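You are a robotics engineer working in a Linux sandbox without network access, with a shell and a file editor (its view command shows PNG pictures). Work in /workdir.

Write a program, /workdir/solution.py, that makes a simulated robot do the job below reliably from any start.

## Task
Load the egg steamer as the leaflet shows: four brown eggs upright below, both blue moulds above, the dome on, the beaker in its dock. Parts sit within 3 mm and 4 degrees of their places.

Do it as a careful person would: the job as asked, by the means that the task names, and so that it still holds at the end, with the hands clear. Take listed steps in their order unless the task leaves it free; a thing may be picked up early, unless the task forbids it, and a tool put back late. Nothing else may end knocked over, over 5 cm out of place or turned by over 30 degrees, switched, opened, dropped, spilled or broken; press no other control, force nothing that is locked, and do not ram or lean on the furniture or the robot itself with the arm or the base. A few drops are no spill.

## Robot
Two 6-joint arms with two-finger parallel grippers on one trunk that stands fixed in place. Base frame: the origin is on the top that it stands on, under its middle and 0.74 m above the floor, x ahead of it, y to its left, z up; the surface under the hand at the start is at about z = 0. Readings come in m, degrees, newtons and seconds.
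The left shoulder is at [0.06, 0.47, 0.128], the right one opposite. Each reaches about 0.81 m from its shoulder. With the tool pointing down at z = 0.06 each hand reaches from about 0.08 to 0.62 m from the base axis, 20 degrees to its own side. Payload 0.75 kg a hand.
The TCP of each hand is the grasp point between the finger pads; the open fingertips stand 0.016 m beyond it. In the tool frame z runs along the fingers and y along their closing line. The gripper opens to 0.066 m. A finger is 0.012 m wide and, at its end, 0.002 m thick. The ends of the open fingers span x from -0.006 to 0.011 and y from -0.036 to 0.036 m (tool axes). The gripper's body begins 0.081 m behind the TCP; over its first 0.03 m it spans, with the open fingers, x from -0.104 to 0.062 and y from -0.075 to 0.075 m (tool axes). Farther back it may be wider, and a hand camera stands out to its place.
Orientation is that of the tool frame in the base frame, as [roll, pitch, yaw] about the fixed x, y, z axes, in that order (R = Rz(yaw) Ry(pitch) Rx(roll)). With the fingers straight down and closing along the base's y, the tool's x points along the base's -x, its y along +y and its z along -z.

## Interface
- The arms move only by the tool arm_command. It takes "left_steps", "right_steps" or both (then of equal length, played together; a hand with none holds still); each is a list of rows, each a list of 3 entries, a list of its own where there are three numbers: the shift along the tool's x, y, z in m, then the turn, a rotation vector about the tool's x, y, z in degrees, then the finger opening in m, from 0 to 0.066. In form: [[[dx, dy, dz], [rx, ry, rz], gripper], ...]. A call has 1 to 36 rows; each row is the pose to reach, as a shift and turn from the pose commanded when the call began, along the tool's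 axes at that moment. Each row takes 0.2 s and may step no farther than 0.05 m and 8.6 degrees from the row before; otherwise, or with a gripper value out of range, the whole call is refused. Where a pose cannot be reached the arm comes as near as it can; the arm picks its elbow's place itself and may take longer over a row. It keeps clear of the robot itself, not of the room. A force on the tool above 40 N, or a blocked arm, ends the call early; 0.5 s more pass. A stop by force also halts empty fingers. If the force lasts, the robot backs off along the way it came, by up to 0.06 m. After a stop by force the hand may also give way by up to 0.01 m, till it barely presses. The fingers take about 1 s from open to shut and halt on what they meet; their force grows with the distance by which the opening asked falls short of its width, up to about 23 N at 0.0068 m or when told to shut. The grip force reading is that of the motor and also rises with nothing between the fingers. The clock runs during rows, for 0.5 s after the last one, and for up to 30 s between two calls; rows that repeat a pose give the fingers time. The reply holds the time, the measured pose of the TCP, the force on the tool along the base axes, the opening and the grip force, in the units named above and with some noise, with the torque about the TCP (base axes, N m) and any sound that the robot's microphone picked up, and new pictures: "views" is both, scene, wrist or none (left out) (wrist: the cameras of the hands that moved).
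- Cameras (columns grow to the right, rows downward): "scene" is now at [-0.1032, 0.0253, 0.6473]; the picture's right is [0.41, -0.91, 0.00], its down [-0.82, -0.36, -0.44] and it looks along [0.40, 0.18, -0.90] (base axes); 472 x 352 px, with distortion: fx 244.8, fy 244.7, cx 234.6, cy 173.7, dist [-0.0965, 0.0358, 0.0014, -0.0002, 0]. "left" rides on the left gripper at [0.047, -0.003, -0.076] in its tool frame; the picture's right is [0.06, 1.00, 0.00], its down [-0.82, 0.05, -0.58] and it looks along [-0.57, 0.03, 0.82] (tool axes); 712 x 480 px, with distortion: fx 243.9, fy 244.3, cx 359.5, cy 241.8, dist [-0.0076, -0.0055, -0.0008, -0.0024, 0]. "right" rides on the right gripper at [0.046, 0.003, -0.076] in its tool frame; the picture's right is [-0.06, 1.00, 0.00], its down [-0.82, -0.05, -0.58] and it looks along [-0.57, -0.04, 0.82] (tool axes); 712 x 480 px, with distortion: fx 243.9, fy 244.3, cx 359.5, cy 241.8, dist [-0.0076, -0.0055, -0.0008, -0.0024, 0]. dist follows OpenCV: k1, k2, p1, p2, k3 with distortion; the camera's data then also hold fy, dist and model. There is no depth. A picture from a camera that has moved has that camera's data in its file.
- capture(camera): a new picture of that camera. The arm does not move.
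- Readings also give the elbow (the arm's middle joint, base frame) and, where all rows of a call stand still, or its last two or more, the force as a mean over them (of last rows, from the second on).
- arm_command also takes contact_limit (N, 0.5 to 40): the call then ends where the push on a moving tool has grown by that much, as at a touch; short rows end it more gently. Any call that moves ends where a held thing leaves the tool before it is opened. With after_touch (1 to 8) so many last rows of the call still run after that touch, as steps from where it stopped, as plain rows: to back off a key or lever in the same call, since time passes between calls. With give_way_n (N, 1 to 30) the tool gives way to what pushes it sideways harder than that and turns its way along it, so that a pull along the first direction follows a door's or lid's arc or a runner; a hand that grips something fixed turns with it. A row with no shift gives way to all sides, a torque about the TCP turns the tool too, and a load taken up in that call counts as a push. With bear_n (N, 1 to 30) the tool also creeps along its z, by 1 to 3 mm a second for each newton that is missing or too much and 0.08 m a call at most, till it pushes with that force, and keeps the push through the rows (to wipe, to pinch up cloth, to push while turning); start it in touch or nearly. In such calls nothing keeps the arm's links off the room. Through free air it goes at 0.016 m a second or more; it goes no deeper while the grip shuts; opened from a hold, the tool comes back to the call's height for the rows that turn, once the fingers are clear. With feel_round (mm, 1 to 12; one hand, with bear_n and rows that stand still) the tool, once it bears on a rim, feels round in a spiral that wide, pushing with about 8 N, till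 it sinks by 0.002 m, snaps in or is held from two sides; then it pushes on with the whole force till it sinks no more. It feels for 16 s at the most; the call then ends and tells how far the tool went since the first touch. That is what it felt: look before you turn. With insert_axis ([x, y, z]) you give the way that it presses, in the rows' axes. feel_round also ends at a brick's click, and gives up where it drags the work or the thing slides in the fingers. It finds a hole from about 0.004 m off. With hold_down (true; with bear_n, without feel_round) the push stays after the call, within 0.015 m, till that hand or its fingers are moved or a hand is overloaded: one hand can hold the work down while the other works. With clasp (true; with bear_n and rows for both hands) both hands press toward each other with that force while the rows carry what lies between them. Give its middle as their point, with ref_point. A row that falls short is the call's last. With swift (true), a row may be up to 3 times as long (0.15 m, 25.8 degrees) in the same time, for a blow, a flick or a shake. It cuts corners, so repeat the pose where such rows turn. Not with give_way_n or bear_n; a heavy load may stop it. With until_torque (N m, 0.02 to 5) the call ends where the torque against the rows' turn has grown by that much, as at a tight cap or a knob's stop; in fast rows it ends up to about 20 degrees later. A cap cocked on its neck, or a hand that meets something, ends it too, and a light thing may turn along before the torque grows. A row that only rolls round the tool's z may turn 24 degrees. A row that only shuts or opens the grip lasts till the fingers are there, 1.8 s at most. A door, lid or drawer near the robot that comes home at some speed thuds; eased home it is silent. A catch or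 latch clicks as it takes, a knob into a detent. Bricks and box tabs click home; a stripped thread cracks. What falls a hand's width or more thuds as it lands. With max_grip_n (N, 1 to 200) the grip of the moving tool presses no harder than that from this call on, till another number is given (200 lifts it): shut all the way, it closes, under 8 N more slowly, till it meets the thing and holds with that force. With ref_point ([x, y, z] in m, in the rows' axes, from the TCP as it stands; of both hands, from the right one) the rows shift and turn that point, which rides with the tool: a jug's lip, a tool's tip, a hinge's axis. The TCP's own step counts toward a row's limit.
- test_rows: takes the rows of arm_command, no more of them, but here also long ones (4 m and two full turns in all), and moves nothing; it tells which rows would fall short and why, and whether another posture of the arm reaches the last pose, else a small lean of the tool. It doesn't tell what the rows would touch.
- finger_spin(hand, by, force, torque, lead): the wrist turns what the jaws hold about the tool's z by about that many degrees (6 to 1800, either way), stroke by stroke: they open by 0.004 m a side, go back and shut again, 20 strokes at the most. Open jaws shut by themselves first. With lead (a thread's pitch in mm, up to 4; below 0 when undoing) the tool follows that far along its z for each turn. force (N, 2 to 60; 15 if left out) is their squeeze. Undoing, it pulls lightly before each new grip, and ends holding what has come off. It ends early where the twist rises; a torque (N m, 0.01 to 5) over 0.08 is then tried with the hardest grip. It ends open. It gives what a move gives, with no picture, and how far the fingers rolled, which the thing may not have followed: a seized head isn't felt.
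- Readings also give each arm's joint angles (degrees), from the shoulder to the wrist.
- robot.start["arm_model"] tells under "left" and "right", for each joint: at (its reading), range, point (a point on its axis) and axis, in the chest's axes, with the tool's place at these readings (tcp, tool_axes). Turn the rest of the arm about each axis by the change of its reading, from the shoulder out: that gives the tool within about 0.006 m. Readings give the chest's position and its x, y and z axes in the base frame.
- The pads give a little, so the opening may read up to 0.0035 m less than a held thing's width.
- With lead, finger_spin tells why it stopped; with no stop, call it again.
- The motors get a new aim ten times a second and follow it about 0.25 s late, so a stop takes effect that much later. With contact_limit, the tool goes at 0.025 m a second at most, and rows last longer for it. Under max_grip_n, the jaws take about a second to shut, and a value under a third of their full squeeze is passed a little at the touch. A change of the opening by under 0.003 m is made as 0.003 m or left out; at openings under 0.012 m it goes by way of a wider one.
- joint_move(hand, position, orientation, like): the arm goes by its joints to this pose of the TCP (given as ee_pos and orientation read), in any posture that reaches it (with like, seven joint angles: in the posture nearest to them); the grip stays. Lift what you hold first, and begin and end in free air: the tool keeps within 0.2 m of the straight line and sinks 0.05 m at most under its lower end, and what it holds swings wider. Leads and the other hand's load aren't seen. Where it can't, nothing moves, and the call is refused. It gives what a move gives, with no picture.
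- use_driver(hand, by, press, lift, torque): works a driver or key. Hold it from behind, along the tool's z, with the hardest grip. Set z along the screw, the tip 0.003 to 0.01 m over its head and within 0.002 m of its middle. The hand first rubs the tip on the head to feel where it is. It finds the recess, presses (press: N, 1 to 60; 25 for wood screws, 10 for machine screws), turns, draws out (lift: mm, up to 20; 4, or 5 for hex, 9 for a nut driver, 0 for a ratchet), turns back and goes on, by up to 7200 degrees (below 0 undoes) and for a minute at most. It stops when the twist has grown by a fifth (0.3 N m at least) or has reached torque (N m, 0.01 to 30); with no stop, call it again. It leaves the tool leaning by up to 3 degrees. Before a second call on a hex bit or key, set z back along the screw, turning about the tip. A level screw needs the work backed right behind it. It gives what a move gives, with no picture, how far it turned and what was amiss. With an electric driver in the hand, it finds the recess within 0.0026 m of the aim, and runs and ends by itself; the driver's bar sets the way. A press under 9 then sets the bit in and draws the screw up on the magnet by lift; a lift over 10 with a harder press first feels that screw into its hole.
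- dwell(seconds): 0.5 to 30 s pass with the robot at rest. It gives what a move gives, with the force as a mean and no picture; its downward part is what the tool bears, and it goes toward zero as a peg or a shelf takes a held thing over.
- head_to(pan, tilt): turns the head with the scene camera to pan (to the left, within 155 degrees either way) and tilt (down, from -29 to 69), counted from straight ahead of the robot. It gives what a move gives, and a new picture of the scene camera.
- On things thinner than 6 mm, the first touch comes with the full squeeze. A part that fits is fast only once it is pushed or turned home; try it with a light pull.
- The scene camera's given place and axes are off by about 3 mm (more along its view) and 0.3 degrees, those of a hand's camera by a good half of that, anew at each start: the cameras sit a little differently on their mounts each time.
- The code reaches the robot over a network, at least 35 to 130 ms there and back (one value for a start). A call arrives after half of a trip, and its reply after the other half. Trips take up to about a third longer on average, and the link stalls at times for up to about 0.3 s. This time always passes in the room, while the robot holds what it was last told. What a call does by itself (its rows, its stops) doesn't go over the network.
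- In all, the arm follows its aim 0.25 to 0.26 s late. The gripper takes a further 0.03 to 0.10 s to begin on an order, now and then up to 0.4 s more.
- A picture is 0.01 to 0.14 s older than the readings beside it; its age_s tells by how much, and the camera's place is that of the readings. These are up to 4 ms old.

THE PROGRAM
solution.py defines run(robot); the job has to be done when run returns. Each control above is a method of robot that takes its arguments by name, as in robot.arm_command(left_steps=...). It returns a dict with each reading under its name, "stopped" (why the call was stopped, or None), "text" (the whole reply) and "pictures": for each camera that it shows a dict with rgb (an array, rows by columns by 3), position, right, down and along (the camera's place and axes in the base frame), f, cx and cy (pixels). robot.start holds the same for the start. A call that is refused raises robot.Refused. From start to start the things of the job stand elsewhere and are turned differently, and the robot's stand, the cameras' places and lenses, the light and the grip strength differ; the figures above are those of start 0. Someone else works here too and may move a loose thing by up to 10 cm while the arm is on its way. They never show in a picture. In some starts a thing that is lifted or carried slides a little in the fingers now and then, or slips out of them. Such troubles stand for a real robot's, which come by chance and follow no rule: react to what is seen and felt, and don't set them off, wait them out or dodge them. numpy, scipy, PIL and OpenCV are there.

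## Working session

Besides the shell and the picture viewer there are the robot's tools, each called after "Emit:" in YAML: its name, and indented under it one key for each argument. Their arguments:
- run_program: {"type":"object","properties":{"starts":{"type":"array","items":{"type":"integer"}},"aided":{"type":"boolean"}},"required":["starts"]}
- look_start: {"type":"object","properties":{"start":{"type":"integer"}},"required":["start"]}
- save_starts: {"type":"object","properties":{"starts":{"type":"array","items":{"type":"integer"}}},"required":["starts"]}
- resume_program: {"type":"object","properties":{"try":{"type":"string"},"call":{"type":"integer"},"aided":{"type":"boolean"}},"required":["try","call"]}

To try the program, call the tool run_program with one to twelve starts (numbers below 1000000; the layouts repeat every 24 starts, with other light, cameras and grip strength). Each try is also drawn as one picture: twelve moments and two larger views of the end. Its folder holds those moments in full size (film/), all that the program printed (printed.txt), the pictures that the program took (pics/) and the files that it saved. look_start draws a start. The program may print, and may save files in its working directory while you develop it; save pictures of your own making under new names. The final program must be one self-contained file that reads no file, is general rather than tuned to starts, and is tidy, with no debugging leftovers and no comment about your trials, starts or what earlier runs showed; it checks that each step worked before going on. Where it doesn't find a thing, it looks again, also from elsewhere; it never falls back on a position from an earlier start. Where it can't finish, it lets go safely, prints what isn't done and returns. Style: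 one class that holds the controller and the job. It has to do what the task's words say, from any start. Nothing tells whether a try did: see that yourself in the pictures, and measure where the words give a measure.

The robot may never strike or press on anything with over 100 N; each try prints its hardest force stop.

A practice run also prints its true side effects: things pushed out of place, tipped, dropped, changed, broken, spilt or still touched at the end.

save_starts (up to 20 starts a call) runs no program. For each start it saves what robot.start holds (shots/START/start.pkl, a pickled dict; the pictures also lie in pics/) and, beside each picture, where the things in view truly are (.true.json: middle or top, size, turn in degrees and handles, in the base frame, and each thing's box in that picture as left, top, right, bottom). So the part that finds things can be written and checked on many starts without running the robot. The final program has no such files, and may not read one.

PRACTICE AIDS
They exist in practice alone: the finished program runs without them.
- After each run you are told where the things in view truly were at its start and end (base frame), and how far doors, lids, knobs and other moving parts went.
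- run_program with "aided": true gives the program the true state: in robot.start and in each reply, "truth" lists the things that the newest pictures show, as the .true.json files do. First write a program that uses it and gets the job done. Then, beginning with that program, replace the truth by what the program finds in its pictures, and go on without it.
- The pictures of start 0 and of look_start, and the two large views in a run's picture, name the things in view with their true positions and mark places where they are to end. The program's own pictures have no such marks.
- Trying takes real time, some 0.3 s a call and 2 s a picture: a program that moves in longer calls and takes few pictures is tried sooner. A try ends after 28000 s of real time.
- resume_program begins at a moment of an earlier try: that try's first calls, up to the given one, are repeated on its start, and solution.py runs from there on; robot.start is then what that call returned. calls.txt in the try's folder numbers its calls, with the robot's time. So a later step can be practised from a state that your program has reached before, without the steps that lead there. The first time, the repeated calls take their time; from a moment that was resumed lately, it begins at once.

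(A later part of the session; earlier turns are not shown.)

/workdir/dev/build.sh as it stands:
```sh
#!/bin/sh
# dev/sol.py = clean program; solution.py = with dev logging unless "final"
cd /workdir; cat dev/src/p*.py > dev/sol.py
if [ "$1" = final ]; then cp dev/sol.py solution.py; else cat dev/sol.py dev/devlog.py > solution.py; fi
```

```bash
cd /workdir; sed -n 1,260p dev/src/p5_job.py
```

```text
    # ------------------------------------------------------------------------ choosing

    def grasps(self, kind, pitches):
        """Tool poses in a part's frame from which it can be held, by pitch and by yaw."""
        hold = GRIPS[kind]
        if kind == "pan":
            walls = [frame(about(Z, side * np.pi / 2) @ (0, (PAN[1 - side % 2] * MM - hold.width / 2), hold.point[Z]))
                     @ pointing(side * np.pi / 2 + flip) for side in range(4) for flip in (0, np.pi)]
            return np.array([walls]) @ frame((0, 0, -hold.depth))
        yaws = np.arange(0, 360, 15) * DEG
        return frame(hold.point) @ pointing(yaws, pitches[:, None]) @ frame((0, 0, -hold.depth))

    def host_of(self, task):
        for thing in self.of_kind(task.host):
            return thing
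        raise RuntimeError(f"the {task.host} isn't found")

    def free_seats(self, task, thing):
        """The poses of a step's seats that no other part is in, by their numbers."""
        others = [middle_of(other) for other in self.of_kind(task.kind) if other is not thing and not other.holder]
        return {index: pose for index, pose in enumerate(self.host_of(task).pose @ task.seats)
                if all(length((pose @ thing.model.middle)[:3, 3] - other) > 0.03 for other in others)}

    def goals(self, task, thing, start):
        """Where a part taken from this pose may be let go: over which seat, how far above it and at what slant."""
        slants = task.slants[task.slants < lean(start) - 20 * DEG]
        ends = [(drop, 0.0) for drop in task.drops] + [(min(slant / DEG, 55) * 0.09 * MM, slant) for slant in slants]
        return [goal_at(pose, index, *end) for index, pose in self.free_seats(task, thing).items() for end in ends]

    def best_grasp(self, arm, thing, start, goals):
        """The easiest way for this hand to take a thing from a pose to one of the goals: its effort, grasp and opening.

        Where there is little room the fingers are opened less, and a lying egg may be taken by its ends or askew.
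        """
        hold = GRIPS[thing.kind]
        pitches, styles = hold.pitches, [(hold.opening, 0), (hold.narrow, 0)]
        if lean(start) > TOPPLED:
            pitches = np.r_[pitches, TOPPLED_PITCHES]
            styles += [(WIDE_OPEN, roll) for roll in EGG_ROLLS if thing.kind == "egg"]
        turns = spin(np.array([0, np.pi] if thing.model.period else [0]))[:, None, None]

        def putting(goal, pitches, roll):
            """The effort at a goal for each grasp. A round part can be put down at any yaw."""
            tools = goal.pose @ turns @ self.grasps(thing.kind, pitches - np.sign(pitches) * goal.slant) @ spin(roll)
            efforts = self.effort(arm, tools, release_of(thing, goal), [thing]).min(0) + goal.effort
            return efforts if thing.model.period else efforts.min(1, keepdims=True)

        for rank, (opening, roll) in enumerate(styles):
            grasps = self.grasps(thing.kind, pitches) @ spin(roll)
            picks = start @ grasps
            level = abs(picks[..., Z, Y]) < 0.33
            total = self.effort(arm, picks, opening, [thing]) + np.where(level, rank * NARROW_EFFORT, np.inf)
            useful = np.isfinite(total).any(1)
            if goals and useful.any():
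                total[useful] += np.min([putting(goal, pitches[useful], roll) for goal in goals], 0)
            if np.isfinite(total).any():
                break
        best = np.unravel_index(total.argmin(), total.shape)
        return Record(effort=total[best] + (not arm.calibrated), grasp=grasps[best], opening=opening,
                      arm=arm, thing=thing, goals=goals)

    def direct_way(self, task, thing, start):
        return easiest(self.best_grasp(arm, thing, start, self.goals(task, thing, start)) for arm in self.arms)

    def relay_spots(self, task, thing, arm):
        """The few spots within this arm's reach from which a thing is most easily taken on to its seat."""
        spots = [spot for spot in self.bare_spots(thing) if length(spot[:3, 3] - arm.links.shoulder) < REACH + 0.03]
        spots.sort(key=lambda spot: max(length(spot[:3, 3] - other.links.shoulder) for other in self.arms))
        goals = [goal_at(spot) for spot in spots[:6]]
        for goal in goals:
            goal.effort = self.direct_way(task, thing, goal.pose).effort + RELAY_EFFORT / 2
        return sorted((goal for goal in goals if np.isfinite(goal.effort)), key=lambda goal: goal.effort)

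    def relays(self, task, thing, arm):
        """Ways for this hand to bring a thing to a better spot. One that has toppled may be laid there as it is."""
        way = self.best_grasp(arm, thing, thing.pose, [])
        if np.isinf(way.effort):
            return []
        way.effort += LYING_EFFORT if lean(thing.pose) > TOPPLED else np.inf
        spots = self.relay_spots(task, thing, arm)[:3]
        return [way] + [self.best_grasp(arm, thing, thing.pose, [spot]) for spot in spots]

    def choose(self, task):
        """Which part to take next, with which hand and how: straight to its seat, or first to a better spot.

        Parts that sit badly or have toppled come first, while there is the most room for them.
        """
        loose = [thing for thing in self.of_kind(task.kind) if thing.seat is None]
        if not loose:
            raise RuntimeError(f"no {task.kind} is found")
        for group in filter(None, ([thing for thing in loose if not on_table(thing.pose)], loose)):
            ways = [self.direct_way(task, thing, thing.pose) for thing in group]
            if easiest(ways).effort > RELAY_EFFORT:
                ways += [way for thing in group for arm in self.arms for way in self.relays(task, thing, arm)]
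            if np.isfinite(easiest(ways).effort):
                return easiest(ways)
        raise RuntimeError(f"there is no way to bring the {task.kind} to its place")

    def best_placing(self, arm, goal, any_turn=False):
        """The easiest way to bring the held thing to a goal: its effort, and the tool's pose."""
        thing = arm.held
        turns = spin(np.array([0, np.pi]) if thing.model.period and not any_turn else np.arange(0, 360, 7.5) * DEG)
        tools = goal.pose @ turns @ inverse(slanted(thing, goal.slant))
        efforts = self.effort(arm, tools, release_of(thing, goal)) + goal.effort
        return Record(effort=efforts.min(), goal=goal, tool=tools[efforts.argmin()])

    def vantage(self, arm, thing, near):
        """A pose about the one given from which the hand's camera sees the thing well, if there is one.

        A held part isn't carried farther than it has to be.
        """
        view = self.blank_view(arm)
        steps = (-0.16, -0.1, -0.05, 0, 0.05, 0.1, 0.16)
        shifts = grid(steps, steps, (0.005, 0.03, 0.06, 0.1)[not is_delicate(arm.held):])
        poses = frame(shifts) @ near
        able = self.reachable(arm, poses)
        able[able] = self.clearance(arm, poses[able], arm.opening, cargo=True) > 0.015
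        others = [other for other in self.things if other is not thing and not other.lost
                  and (other is arm.held or length(self.place_of(other)[:2, 3] - thing.pose[:2, 3]) < 0.15)]
        best = -np.inf, None
        carry = length((poses[able] - self.tool_pose(arm))[:, :2, 3]) * bool(arm.held)
        costs = 12 * length(shifts[able]) + 8 * (carry + self.fall_risk(arm, poses[able]))
        for cost, pose in sorted(zip(costs, poses[able]), key=lambda entry: entry[0])[:70]:
            places = [pose @ other.pose if other is arm.held else other.pose for other in others]
            blockers = [(inverse(place) @ thing.pose, other.model.blocks) for place, other in zip(places, others)]
            relative = inverse(pose @ arm.mount) @ thing.pose
            points, ways, _ = visible_edges(view, thing.model, relative, blockers)
            if len(points) >= 30:
                slopes = edge_normals(view, relative, points, ways)[2] * np.repeat([MM, DEG], 3)
                off_centre = 1 - unit(moved(relative, points).mean(0))[Z]
                score = np.linalg.slogdet(slopes.T @ slopes + np.eye(6))[1] - cost - 16 * off_centre - 2 * self.whim()
                best = max(best, (score, pose), key=lambda entry: entry[0])
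        return best[1]

    def side_look(self, arm, thing):
        """The tool's pose swung a quarter turn round a thing, to the side where that is easier."""
        pivot = frame(middle_of(thing))
        poses = pivot @ spin(np.array([-90, 90]) * DEG) @ inverse(pivot) @ self.tool_pose(arm)
        costs = abs(joints_for(arm.links, poses)[:, 5]) + 3 * ~self.reachable(arm, poses)
        return raised(poses[costs.argmin()], -0.04)

    def blank_view(self, arm):
        """What a hand's camera would have in sight, for choosing where to look from."""
        view = view_of(self.robot.start["pictures"][arm.name])
        mask_bodies(view, [moved(inverse(arm.mount), points) for points in hand_bodies(arm.opening or arm.gap)[:2]], 12)
        return view

    # ------------------------------------------------------------------------ taking and putting

    def inspect(self, arm, thing, near):
        """Go where the hand's camera sees a thing well, and measure it; failing such a place, use the scene camera.

        Till an arm's errors are known, its camera can't tell them from a thing that was moved. The scene camera can.
        """
        vantage = self.vantage(arm, thing, near)
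        if vantage is not None:
            self.travel(arm, vantage)
        if vantage is None or not arm.calibrated:
            self.confirm(thing, self.measure(self.look(), thing))
        if vantage is not None:
            self.confirm(thing, self.study(arm, thing, strict=True)[0])

    def confirm(self, thing, seen):
        if seen is False:
            thing.misses.append(thing.pose[:3, 3])
            self.lose(thing)
            raise RuntimeError(f"the {thing.kind} isn't where it was")

    def calibrate(self, arm):
        """See a large thing near by from three sides, which tells the errors of the arm's readings."""
        marks, shoulder = self.of_kind("base") + self.of_kind("holder"), arm.links.shoulder
        if marks:
            mark = min(marks, key=lambda thing: length(thing.pose[:3, 3] - shoulder) - 0.15 * (thing is self.base))
            for yaw, pitch in np.array([(0, 0), (-70, -15), (50, -15)]) * DEG:
                offset = mark.pose[:3, 3] - shoulder
                top = max(other.pose[Z, 3] + other.model.height for other in [mark] + self.riders(mark))
                spot = mark.pose[:3, 3] - unit(offset * [1, 1, 0]) * max(length(offset) - 0.45, 0)
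                near = frame(spot) @ pointing(np.arctan2(offset[Y], offset[X]) + yaw, pitch)
                self.inspect(arm, mark, raised(near, max(top, 0.06) + 0.01))
        arm.calibrated = True

    def holds(self, arm, thing):
        width = GRIPS[thing.kind].width
        play, widest = max(1.6 * MM, 0.2 * width), thing.model.height if thing.kind == "egg" else width
        return arm.opening == 0 and width - play < arm.gap < widest + play

    def approach(self, way):
        """Look at a thing from close by, choose the grasp anew, and look again from just above it."""
        arm, thing = way.arm, way.thing
        arm.opening, arm.squeeze = way.opening, FULL_GRIP
        self.inspect(arm, thing, raised(thing.pose @ way.grasp, 0.015))
        way = self.best_grasp(arm, thing, thing.pose, way.goals)
        if np.isinf(way.effort):
            raise RuntimeError(f"the {thing.kind} can't be taken as planned")
        arm.opening, planned = way.opening, thing.pose @ way.grasp
        self.travel(arm, self.feasible(arm, raised(planned, 0.04)[None])[0])
        self.confirm(thing, self.study(arm, thing, strict=True)[0])
        change = twist_of(inverse(planned) @ thing.pose @ way.grasp)
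        if length(change[:3]) > 6 * MM or length(change[3:]) > 8 * DEG:
            raise RuntimeError(f"the {thing.kind} has moved")
        return way.grasp

    def take(self, way):
        arm, thing, hold = way.arm, way.thing, GRIPS[way.thing.kind]
        grasp = self.approach(way)
        for _ in range(3):
            self.settle(arm, thing.pose @ grasp, 1.2 * MM)
            self.measure(self.look(arm), thing)
            if abs((inverse(self.tool_pose(arm)) @ thing.pose @ grasp)[Y, 3]) < (0.6 if hold.tipping else 1.5) * MM:
                break
        self.set_fingers(arm, 0, hold.force)
        if not self.holds(arm, thing):
            raise RuntimeError(f"the fingers shut to {arm.gap:.4f} m on the {thing.kind}")
        pose = inverse(self.tool_pose(arm)) @ thing.pose
        if on_table(thing.pose):
            tip = hold.tipping * (pose @ grasp)[Y, 3] / hold.point[Z]
            pose = pose @ pose_of(np.r_[0, 0, 0, tip * np.cross(pose[Y, :3], (0, 0, 1))])
        pose[Y, 3] -= (pose @ grasp)[Y, 3]
        arm.held, thing.holder, thing.taken_from = thing, arm, thing.pose
        thing.fresh = False
        sway = hold.sway if on_table(thing.taken_from) else 3.0
        self.assume(thing, pose, in_grip(thing, pose, (1.1, 0.3, 0.7, max(sway, 0.8), sway, 1.5)))
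        self.rise(arm, 0.03)
        self.check_hold(arm)

    def check_hold(self, arm, host=None):
        """See how the held thing sits in the fingers. Tells whether its host, if given, seems to be in place."""
        thing, sway = arm.held, 0.4 * GRIPS[arm.held.kind].sway
        self.doubt[thing.slot, thing.slot] += in_grip(thing, thing.pose, (0.3, 0.1, 0.3, sway, sway, sway))
        *there, held = self.study(arm, *filter(None, [host, thing]))
        if held is False or not self.holds(arm, thing):
            thing.doubtful = True
            raise RuntimeError(f"the {thing.kind} isn't in the fingers as it was")
        return there != [False]

    def let_go(self, arm, drop=0.0):
        thing = arm.held
        self.set_fingers(arm, max(GRIPS[thing.kind].release, arm.gap + 6 * MM, LEAST_OPEN))
        pose = raised(self.place_of(thing), -drop)
        thing.holder = arm.held = None
        settling = spread(2, 2, 1.5, 4) + spread(3, 15, 3, 20) * min(lean(pose), 1) ** 2
        self.assume(thing, pose, about_middle(thing, pose, settling))
        self.rise(arm, 0.045)
        arm.opening = WIDE_OPEN

    def misfit(self, thing, seat):
        """How far a thing is from sitting at this pose: sideways, in height, and in tilt and turn.

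        Its height is the least sure in a picture, and it can't well be too low, so that counts for less.
        """
        pose = inverse(seat) @ self.place_of(thing)
        shift = (pose @ thing.model.middle - thing.model.middle)[:3, 3]
        turn = wrapped(heading(pose), thing.model.period) if thing.model.period else 0.0
        return np.array([length(shift[:2]), max(shift[Z], -0.4 * shift[Z]), lean(pose), abs(turn)])

    def limits_of(self, thing):
        """The misfit that is allowed. It grows a little each time that the part had to be taken again."""
        return GRIPS[thing.kind].limits * (1 + 0.1 * thing.misfits - 0.2 * is_unsure(thing))

    def lead_in(self, arm, entry):
```

```bash
cd /workdir; sed -n 260,481p dev/src/p5_job.py
```

```text
    def lead_in(self, arm, entry):
        """Bring the held part to the pose where it enters its seat, if there is room to do that corner first.

        The corner farthest from the shoulder dips in and slides up to the walls. Then the part is levelled and drawn
        off the walls again.
        """
        way = unit(np.sign(moved(inverse(entry), arm.links.shoulder[None])[0]) * [-1, -1, 0])
        pivot = frame(way * arm.held.model.radius)
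        stages = [(-SLIDE, 3 * MM, DIP_TILT), (-SLIDE, -DIP, DIP_TILT), (SLIDE, -DIP, DIP_TILT), (SLIDE, -DIP, 0),
                  (-0.4 * SLIDE, -DIP, 0)]
        across = np.cross((0, 0, 1), way)
        twists = [np.r_[shift * way + (0, 0, height), tilt * across] for shift, height, tilt in stages]
        tools = entry @ pivot @ pose_of(twists) @ inverse(arm.held.pose @ pivot)
        roomy = np.isfinite(self.effort(arm, tools, arm.gap, rise=0)).all()
        if roomy:
            self.settle(arm, tools[0], 1.0 * MM, arm.held.pose)
            for leg in (tools[1:-1], tools[-1:]):
                self.follow(arm, leg, 0.002, free=False)
        return roomy

    def insert(self, arm, task, placing):
        """Check the held part while it is clear of all others, and lower it into its seat.

        If it catches on the rim and leans, it is slid toward its low side; if it rests level there, it is lifted
        and tried a little aside. That ends when it has swung too far in the fingers.
        """
        thing, host, hold, goal = arm.held, self.host_of(task), GRIPS[task.kind], placing.goal

        def seat():
            pose = host.pose @ task.seats[goal.seat]
            turn = heading(inverse(pose) @ placing.tool @ slanted(thing, goal.slant))
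            return pose @ spin(turn - wrapped(turn, thing.model.period) if thing.model.period else turn)

        def tool_at(height, aside=(0, 0)):
            return frame((*aside, height)) @ seat() @ inverse(slanted(thing, goal.slant))

        for _ in range(2):
            self.inspect(arm, host, tool_at(task.entry))
            self.travel(arm, self.feasible(arm, tool_at(max(task.entry, task.over) + 0.015)[None])[0])
            if self.check_hold(arm, host):
                break
        if task.over:
            self.settle(arm, tool_at(task.over), 1.0 * MM, thing.pose)
        for aside in ASIDE:
            snug = thing.model.period and not goal.drop
            if not (snug and self.lead_in(arm, frame((*aside, task.entry)) @ seat())):
                self.settle(arm, tool_at(task.entry + 3 * MM, aside), 1.0 * MM, thing.pose)
            for slides_left in (2, 1, 0):
                short = self.touch_down(arm, tool_at(goal.drop - hold.press, aside))
                self.check_hold(arm, host)
                misfit = self.misfit(thing, raised(seat(), goal.drop and goal.drop - hold.press))
                if goal.slant or short < hold.press + 2.5 * MM and (misfit < self.limits_of(thing))[1:].all():
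                    return
                low_side = (self.place_of(thing) - seat())[:2, Z]
                if not slides_left or thing.model.nod or length(low_side) < 1.5 * DEG:
                    break
                self.glide(arm, frame((*SLIDE * unit(low_side), -MM)) @ self.tool_pose(arm), 0.002, free=False)
                self.check_hold(arm, host)
                aside = np.clip((self.place_of(thing) - seat())[:2, 3], -2.5 * MM, 2.5 * MM)
            self.glide(arm, tool_at(task.entry + 0.012))
            self.check_hold(arm, host)
            if lean(inverse(placing.tool) @ tool_at(0)) > MOST_SWING:
                break
        thing.doubtful = True
        raise RuntimeError(f"the {thing.kind} doesn't go in")

    def put_in(self, arm, task, placing):
        thing = arm.held
        self.insert(arm, task, placing)
        self.let_go(arm, 0.0 if placing.goal.slant else placing.goal.drop)
        if not self.sits_well(arm, task, thing, self.tool_pose(arm) @ frame((0, 0, 0.03))) and not placing.goal.slant:
            thing.misfits += 1
            raise RuntimeError(f"the {thing.kind} doesn't sit well")

    def sits_well(self, arm, task, thing, near):
        """Look whether a part sits in one of its seats, and note that. An egg's lean only shows from two sides."""
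        self.inspect(arm, thing, near)
        if thing.model.nod:
            self.inspect(arm, thing, self.side_look(arm, thing))
        for index, pose in self.free_seats(task, thing).items():
            if (self.misfit(thing, pose) < self.limits_of(thing)).all():
                thing.seat, thing.on_base = index, inverse(self.base.pose) @ thing.pose
        return thing.seat is not None

    def set_down(self, arm, spots):
        """Stand the held thing at the first of the spots that will do, or else lay it there on its side."""
        thing = arm.held
        goals = [goal_at(spot) for spot in spots] + [lying_at(thing, spot) for spot in spots if is_delicate(thing)]
        placings = [self.best_placing(arm, goal, thing.doubtful) for goal in goals]
        placing = min(placings, key=lambda placing: max(placing.effort, RELAY_EFFORT), default=None)
        if placing is None or np.isinf(placing.effort):
            raise RuntimeError(f"there is no room to set the {thing.kind} down")
        self.travel(arm, raised(placing.tool, 0.025))
        spot = placing.tool @ thing.pose
        self.study(arm, thing)
        self.settle(arm, raised(spot @ inverse(thing.pose), 0.02 if thing.doubtful else 0.005), 1.5 * MM)
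        self.touch_down(arm, raised(spot @ inverse(thing.pose), -0.02 if thing.doubtful else -GRIPS[thing.kind].press))
        self.let_go(arm)
        self.find_at(thing, spot)

    def spots_near(self, arm):
        """Where the held thing could go: back where it came from, or to a bare spot, the nearest first."""
        thing = arm.held
        spots = sorted(self.bare_spots(thing), key=lambda spot: length(spot[:3, 3] - self.tool_pose(arm)[:3, 3]))
        return [thing.taken_from] * on_table(thing.taken_from) + spots

    def deliver(self, arm, task):
        """Put the held part in, or else where it can be taken better. On the table, an egg rights itself."""
        thing = arm.held
        placing = easiest(self.best_placing(arm, goal) for goal in self.goals(task, thing, thing.taken_from))
        barred = np.isinf(placing.effort)
        relays = [goal.pose for goal in self.relay_spots(task, thing, arm)] if is_unsure(thing) or barred else []
        efforts = (self.best_placing(arm, goal_at(spot)).effort for spot in relays)
        if thing.doubtful or barred or any(effort < RELAY_EFFORT for effort in efforts):
            self.set_down(arm, relays + self.spots_near(arm))
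        else:
            self.put_in(arm, task, placing)

    # ------------------------------------------------------------------------ the job

    def steps_left(self):
        return [task for task in STEPS
                if sum(thing.kind == task.kind and thing.seat is not None for thing in self.things) < len(task.seats)]

    def make_ready(self, arm):
        for other in self.arms:
            if other is not arm:
                self.park(other)
        if not arm.calibrated:
            self.calibrate(arm)

    def work_on(self, task):
        """Bring one part of a step nearer to its seat.

        After trouble with a part, those that it may have knocked count as loose till they are seen to sit well.
        If it goes over them, it has to be back on the table for that.
        """
        self.look_round(("base", task.kind))
        for thing in self.of_kind(task.kind):
            if thing.doubtful and not thing.holder and (on_table(thing.pose) or not task.over):
                thing.doubtful = False
                for other in self.of_kind(AT_RISK.get(task.kind)):
                    other.seat, other.fresh = None, other.fresh or other.seat is not None
                return
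        for thing in self.of_kind(task.kind):
            if thing.fresh and (self.tries > 1 or not on_table(thing.pose)):
                near = raised(frame(middle_of(thing)), thing.model.height / 2) @ pointing(0)
                arm = min(self.arms, key=lambda arm: length(near[:3, 3] - arm.links.shoulder) - 0.1 * arm.calibrated)
                self.make_ready(arm)
                if self.sits_well(arm, task, thing, near):
                    return
        if not any(arm.held for arm in self.arms):
            way = self.choose(task)
            self.make_ready(way.arm)
            self.take(way)
        self.deliver(next(arm for arm in self.arms if arm.held), task)

    def back_off(self):
        """After a trouble: note what has left the fingers, open empty hands, and lift low hands clear.

        After some troubles in a row, empty hands are parked and all things are sought afresh.
        """
        for arm in self.arms:
            thing = arm.held
            if thing and not self.holds(arm, thing):
                thing.pose, thing.lost = self.place_of(thing), True
                thing.holder = arm.held = None
                thing.doubtful = length((thing.pose - self.base.pose)[:2, 3]) < 0.11 + thing.model.radius
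            if not arm.held and arm.opening == 0:
                self.set_fingers(arm, arm.gap + 0.014)
            tool = self.tool_pose(arm)
            if tool[Z, 3] < arm.rest[Z, 3] and self.clearance(arm, tool[None], arm.gap, cargo=True)[0] < 0.02:
                self.rise(arm, 0.045)
        if self.tries % 4 == 3:
            for arm in self.arms:
                if not arm.held:
                    self.attempt(self.park, arm)
            for thing in self.things:
                if not thing.holder:
                    self.lose(thing)

    def attempt(self, action, *arguments):
        try:
            action(*arguments)
            return True
        except (RuntimeError, ValueError, self.robot.Refused) as trouble:
            print(f"Trouble: {trouble}")
            return False

    def clear_view(self):
        for arm in reversed(self.arms):
            if self.tool_pose(arm)[Z, 3] < arm.rest[Z, 3] - 0.01:
                self.rise(arm, arm.rest[Z, 3] - self.tool_pose(arm)[Z, 3])
            self.park(arm)

    def finish(self, arm):
        if arm.held:
            self.look_round(())
            self.set_down(arm, self.spots_near(arm))
        self.park(arm)

    def run(self):
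        self.attempt(self.clear_view)
        seated = rounds = 0
        while self.steps_left() and rounds < ROUNDS and not self.broken:
            rounds += 1
            if not self.attempt(self.work_on, self.steps_left()[0]):
                self.tries += 1
                self.attempt(self.back_off)
            if sum(thing.seat is not None for thing in self.things) > seated:
                seated, rounds, self.tries = seated + 1, 0, 0
        for arm in self.arms * 3:
            if not self.attempt(self.finish, arm):
                self.attempt(self.back_off)
        if self.broken:
            print("A part fell and broke.")
        left = [task.kind for task in self.steps_left()]
        print(f"Not done: {', '.join(left)}." if left else "The steamer is loaded.")


def run(robot):
    SteamerLoader(robot).run()
```

```bash
cd /workdir; dev/build.sh; grep -n "^DROP, STOP" solution.py; cat tools/fin.py; cat tools/tr.sh; sed -n 1,140p dev/devlog.py
```

```text
2054:DROP, STOP = {}, None   # HOOKS
"""fin.py RUNPREFIX : true end state of aided runs against the seats (mm sideways / deg tilt)"""
from rp import *
import glob,os
def check(run):
    R=load(run);T=truth_at(R,len(R.LOG)-1);b=T['base'][0]
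    B=frame(np.r_[b['centre'][:2],0],about(Z,b['yaw']*DEG))@frame((-.0227,0,0));out=[]
    for task in STEPS:
        for t in T.get(task.kind,[]):
            c=moved(inverse(B),np.array([t['centre']]))[0]*1e3
            d=length(task.seats[:,:2,3]*1e3-c[:2]).min();z=c[2]-dict(pan=38,rack=75,egg=66.5,tier=99,mould=125,dome=144,beaker=38)[task.kind]
            yaw=abs(wrapped((t['yaw']-b['yaw'])*DEG,np.pi))/DEG if SHAPES[task.kind].period else 0
            bad=d>3 or t['tilt']>3 or abs(z)>2 or yaw>3
            out.append(f"{task.kind[0]}{d:.1f}/{t['tilt']}"+(f"/z{z:.0f}/y{yaw:.0f}!!" if bad else ''))
    return run+' '+' '.join(out)
if __name__=='__main__':
    for p in sys.argv[1:]:
        for d in sorted(glob.glob(f'/workdir/runs/{p}*')): print(check(os.path.basename(d)))
#!/bin/sh
# tr.sh RUN [from [to]] : compact trace; env ALL=1 shows all
f=$(ls -d /workdir/runs/$1*)/trace.txt
awk -v a=${2:-0} -v b=${3:-99999} -v all=${ALL:-0} '{n=substr($1,2)+0} n>=a&&n<=b { if(all==2 || (all==1 && !/  move/) || /TAKE|PUT|TOUCH|MISFIT|TROUBLE|SETDOWN|False|fingers \(0,/ ) print }' $f | sed 's/  */ /g; s/\[ /[/g; s/ \]/]/g' | cut -c1-${C:-170}


# ======================================================================= DEV LOGGING (not in the final program)
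import pickle, traceback, time
np.set_printoptions(precision=1, suppress=True, linewidth=200)
LOG, EVENTS = [], []
TRACE = None
U6 = np.repeat([MM, DEG], 3)


import os
DROP, STOP = {}, None   # HOOKS
SEED = int(os.getcwd().split('start')[-1]) if 'start' in os.getcwd() else 0


class Tap:
    def __init__(s, robot):
        s.robot, s.start, s.t, s.Refused = robot, robot.start, 0, robot.Refused
        s.keep('start', {}, robot.start)

    def keep(s, name, kw, r):
        s.t = r.get('t', s.t)
        LOG.append((name, kw, {**r, 'pictures': {c: {k: v for k, v in p.items() if k != 'rgb'} for c, p in r.get('pictures', {}).items()}}))

    def __getattr__(s, name):
        def call(**kw):
            r = getattr(s.robot, name)(**kw)
            s.keep(name, kw, r)
            return r
        return call


class Dev(SteamerLoader):
    fits = []

    def say(s, *a):
        print(f'[{len(LOG) - 1} t{s.robot.t:.0f}]', *a, file=TRACE, flush=True)

    def truth(s, thing):
        ts = LOG[-1][2].get('truth') or []
        word = {'base': 'steamer base', 'egg': 'brown egg', 'holder': 'egg holder'}.get(thing.kind, thing.kind)
        c = moved(s.place_of(thing), np.array([(0, 0, thing.model.height / 2)]))[0]
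        ts = [t for t in ts if word in t['name']]
        if not ts:
            return ''
        t = min(ts, key=lambda t: length(t['centre'] - c))
        return f"| true {np.array(t['centre']) * 1e3} tilt {t['tilt']} est-true {(c - t['centre']) * 1e3}"

    def fit(s, view, thing, *a, **k):
        f = super().fit(view, thing, *a, **k)
        s.fits.append(f)
        if f:
            f.joints = view.arm and view.joints
        return f

    def absorb(s, view, thing, fit):
        EVENTS.append(dict(ev='fit', call=len(LOG) - 1, arm=view.arm and view.arm.name, joints=view.arm and view.joints, kind=thing.kind, slot=thing.slot.start, held=bool(thing.holder),
                           load=s.load(view.arm) if view.arm else 0, fit=fit, seat=thing.seat, guess=s.relation(view, thing)[0], place=s.place_of(thing), errors=s.errors.copy(),
                           others=[(o.kind, s.place_of(o)) for o in s.things if o is not thing and not o.lost], camera=s.camera_pose(view), gap=view.arm and view.arm.gap))
        super().absorb(view, thing, fit)

    def measure(s, view, thing, *a, **k):
        s.fits = []
        guess = s.relation(view, thing)[0]
        r = super().measure(view, thing, *a, **k)
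        fs = [f for f in s.fits if f]
        EVENTS.append(dict(ev='measure', call=len(LOG) - 1, arm=view.arm and view.arm.name, kind=thing.kind, result=r, guess=guess, fits=fs, gap=view.arm and view.arm.gap,
                           others=[(o.kind, inverse(s.camera_pose(view)) @ s.place_of(o)) for o in s.things if o is not thing and not o.lost]))
        if fs and (view.arm or not r or thing.kind in ('base', 'holder')) or a and a[0] is not None:
            s.say('   see', view.arm.name[0] if view.arm else 'S', thing.kind + '*' * bool(thing.holder), r, *[f'n{f.count} m{f.match:.2f} s{f.strain:.0f}' for f in fs],
                  twist_of(inverse(guess) @ fs[-1].pose) / U6 if fs else '', s.truth(thing) if thing.kind != 'base' else '')
        return r

    def candidates(s, view, thing, *a, **k):
        s.cands = list(super().candidates(view, thing, *a, **k))
        return s.cands

    def search(s, view, thing, *a, **k):
        super().search(view, thing, *a, **k)
        s.say('search', view.arm.name[0] if view.arm else 'S', thing.kind, not thing.lost, thing.pose[:3, 3] * 1e3, round(heading(thing.pose) / DEG), [round(float(x), 2) for x in sorted((x[0] for x in s.cands), reverse=True)[:3]])

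    def misfit(s, thing, seat):
        r = super().misfit(thing, seat)
        d = twist_of(inverse(seat) @ s.place_of(thing) @ spin(-heading(inverse(seat) @ s.place_of(thing))))
        if r[0] < 0.03: s.say('MISFIT', thing.kind + '*' * bool(thing.holder), r / [MM, MM, DEG, DEG], d[:5] / U6[:5], s.truth(thing))
        return r

    def touch_down(s, arm, goal):
        r = super().touch_down(arm, goal)
        s.say('TOUCH', round(r / MM, 1))
        return r

    def attempt(s, action, *a):
        def traced(*a):
            try:
                action(*a)
            except Exception as e:
                s.say('TROUBLE', e)
                raise
        return super().attempt(traced, *a)

    def choose(s, task):
        t = time.process_time()
        w = super().choose(task)
        s.say('CHOOSE', task.kind, w.arm.name, round(w.effort, 2), 'cpu', round(time.process_time() - t, 1))
        return w

    def follow(s, arm, path, *a, **k):
        before = arm.joints, arm.aim, arm.lag.copy()
        try:
            super().follow(arm, path, *a, **k)
        finally:
            T = s.tool_pose(arm)
            EVENTS.append(dict(ev='move', call=len(LOG) - 1, arm=arm.name, before=before, joints=arm.joints, aim=arm.aim, goal=path[-1], got=T, load=s.load(arm), a=a, k=k,
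                               want=s.readings_for(arm, path[-1])))
            s.say('  move', arm.name[0], path[-1][:3, 3] * 1e3, 'miss', (T[:3, 3] - path[-1][:3, 3]) * 1e3, twist_of(T @ inverse(path[-1]))[3:] / DEG, 'F', LOG[-1][2].get(arm.name + '_force'))

    def set_fingers(s, arm, *a, **k):
        super().set_fingers(arm, *a, **k)
        s.say('  fingers', a, 'gap', arm.gap, LOG[-1][2][arm.name + '_finger_force'])

    def approach(s, way):
        arm, thing = way.arm, way.thing
        grasp = super().approach(way)
        T = thing.pose @ grasp
        s.say('TAKE', arm.name, thing.kind, thing.pose[:3, 3] * 1e3, 'joints', joints_for(arm.links, T) / DEG, 'lean', round(180 - lean(T) / DEG))
        return grasp

    def lead_in(s, arm, entry):
        r = super().lead_in(arm, entry)
        s.say('LEAD', r, s.truth(arm.held))
        return r

    def insert(s, arm, task, placing):
        super().insert(arm, task, placing)
        thing, host, hold = arm.held, s.host_of(task), GRIPS[task.kind]
        rg = np.random.default_rng(SEED)
        if DROP.get('knock') == task.kind and len(s.free_seats(task, thing)) == 1:
            DROP['knock'] = None
            s.rise(arm, 0.012)
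```

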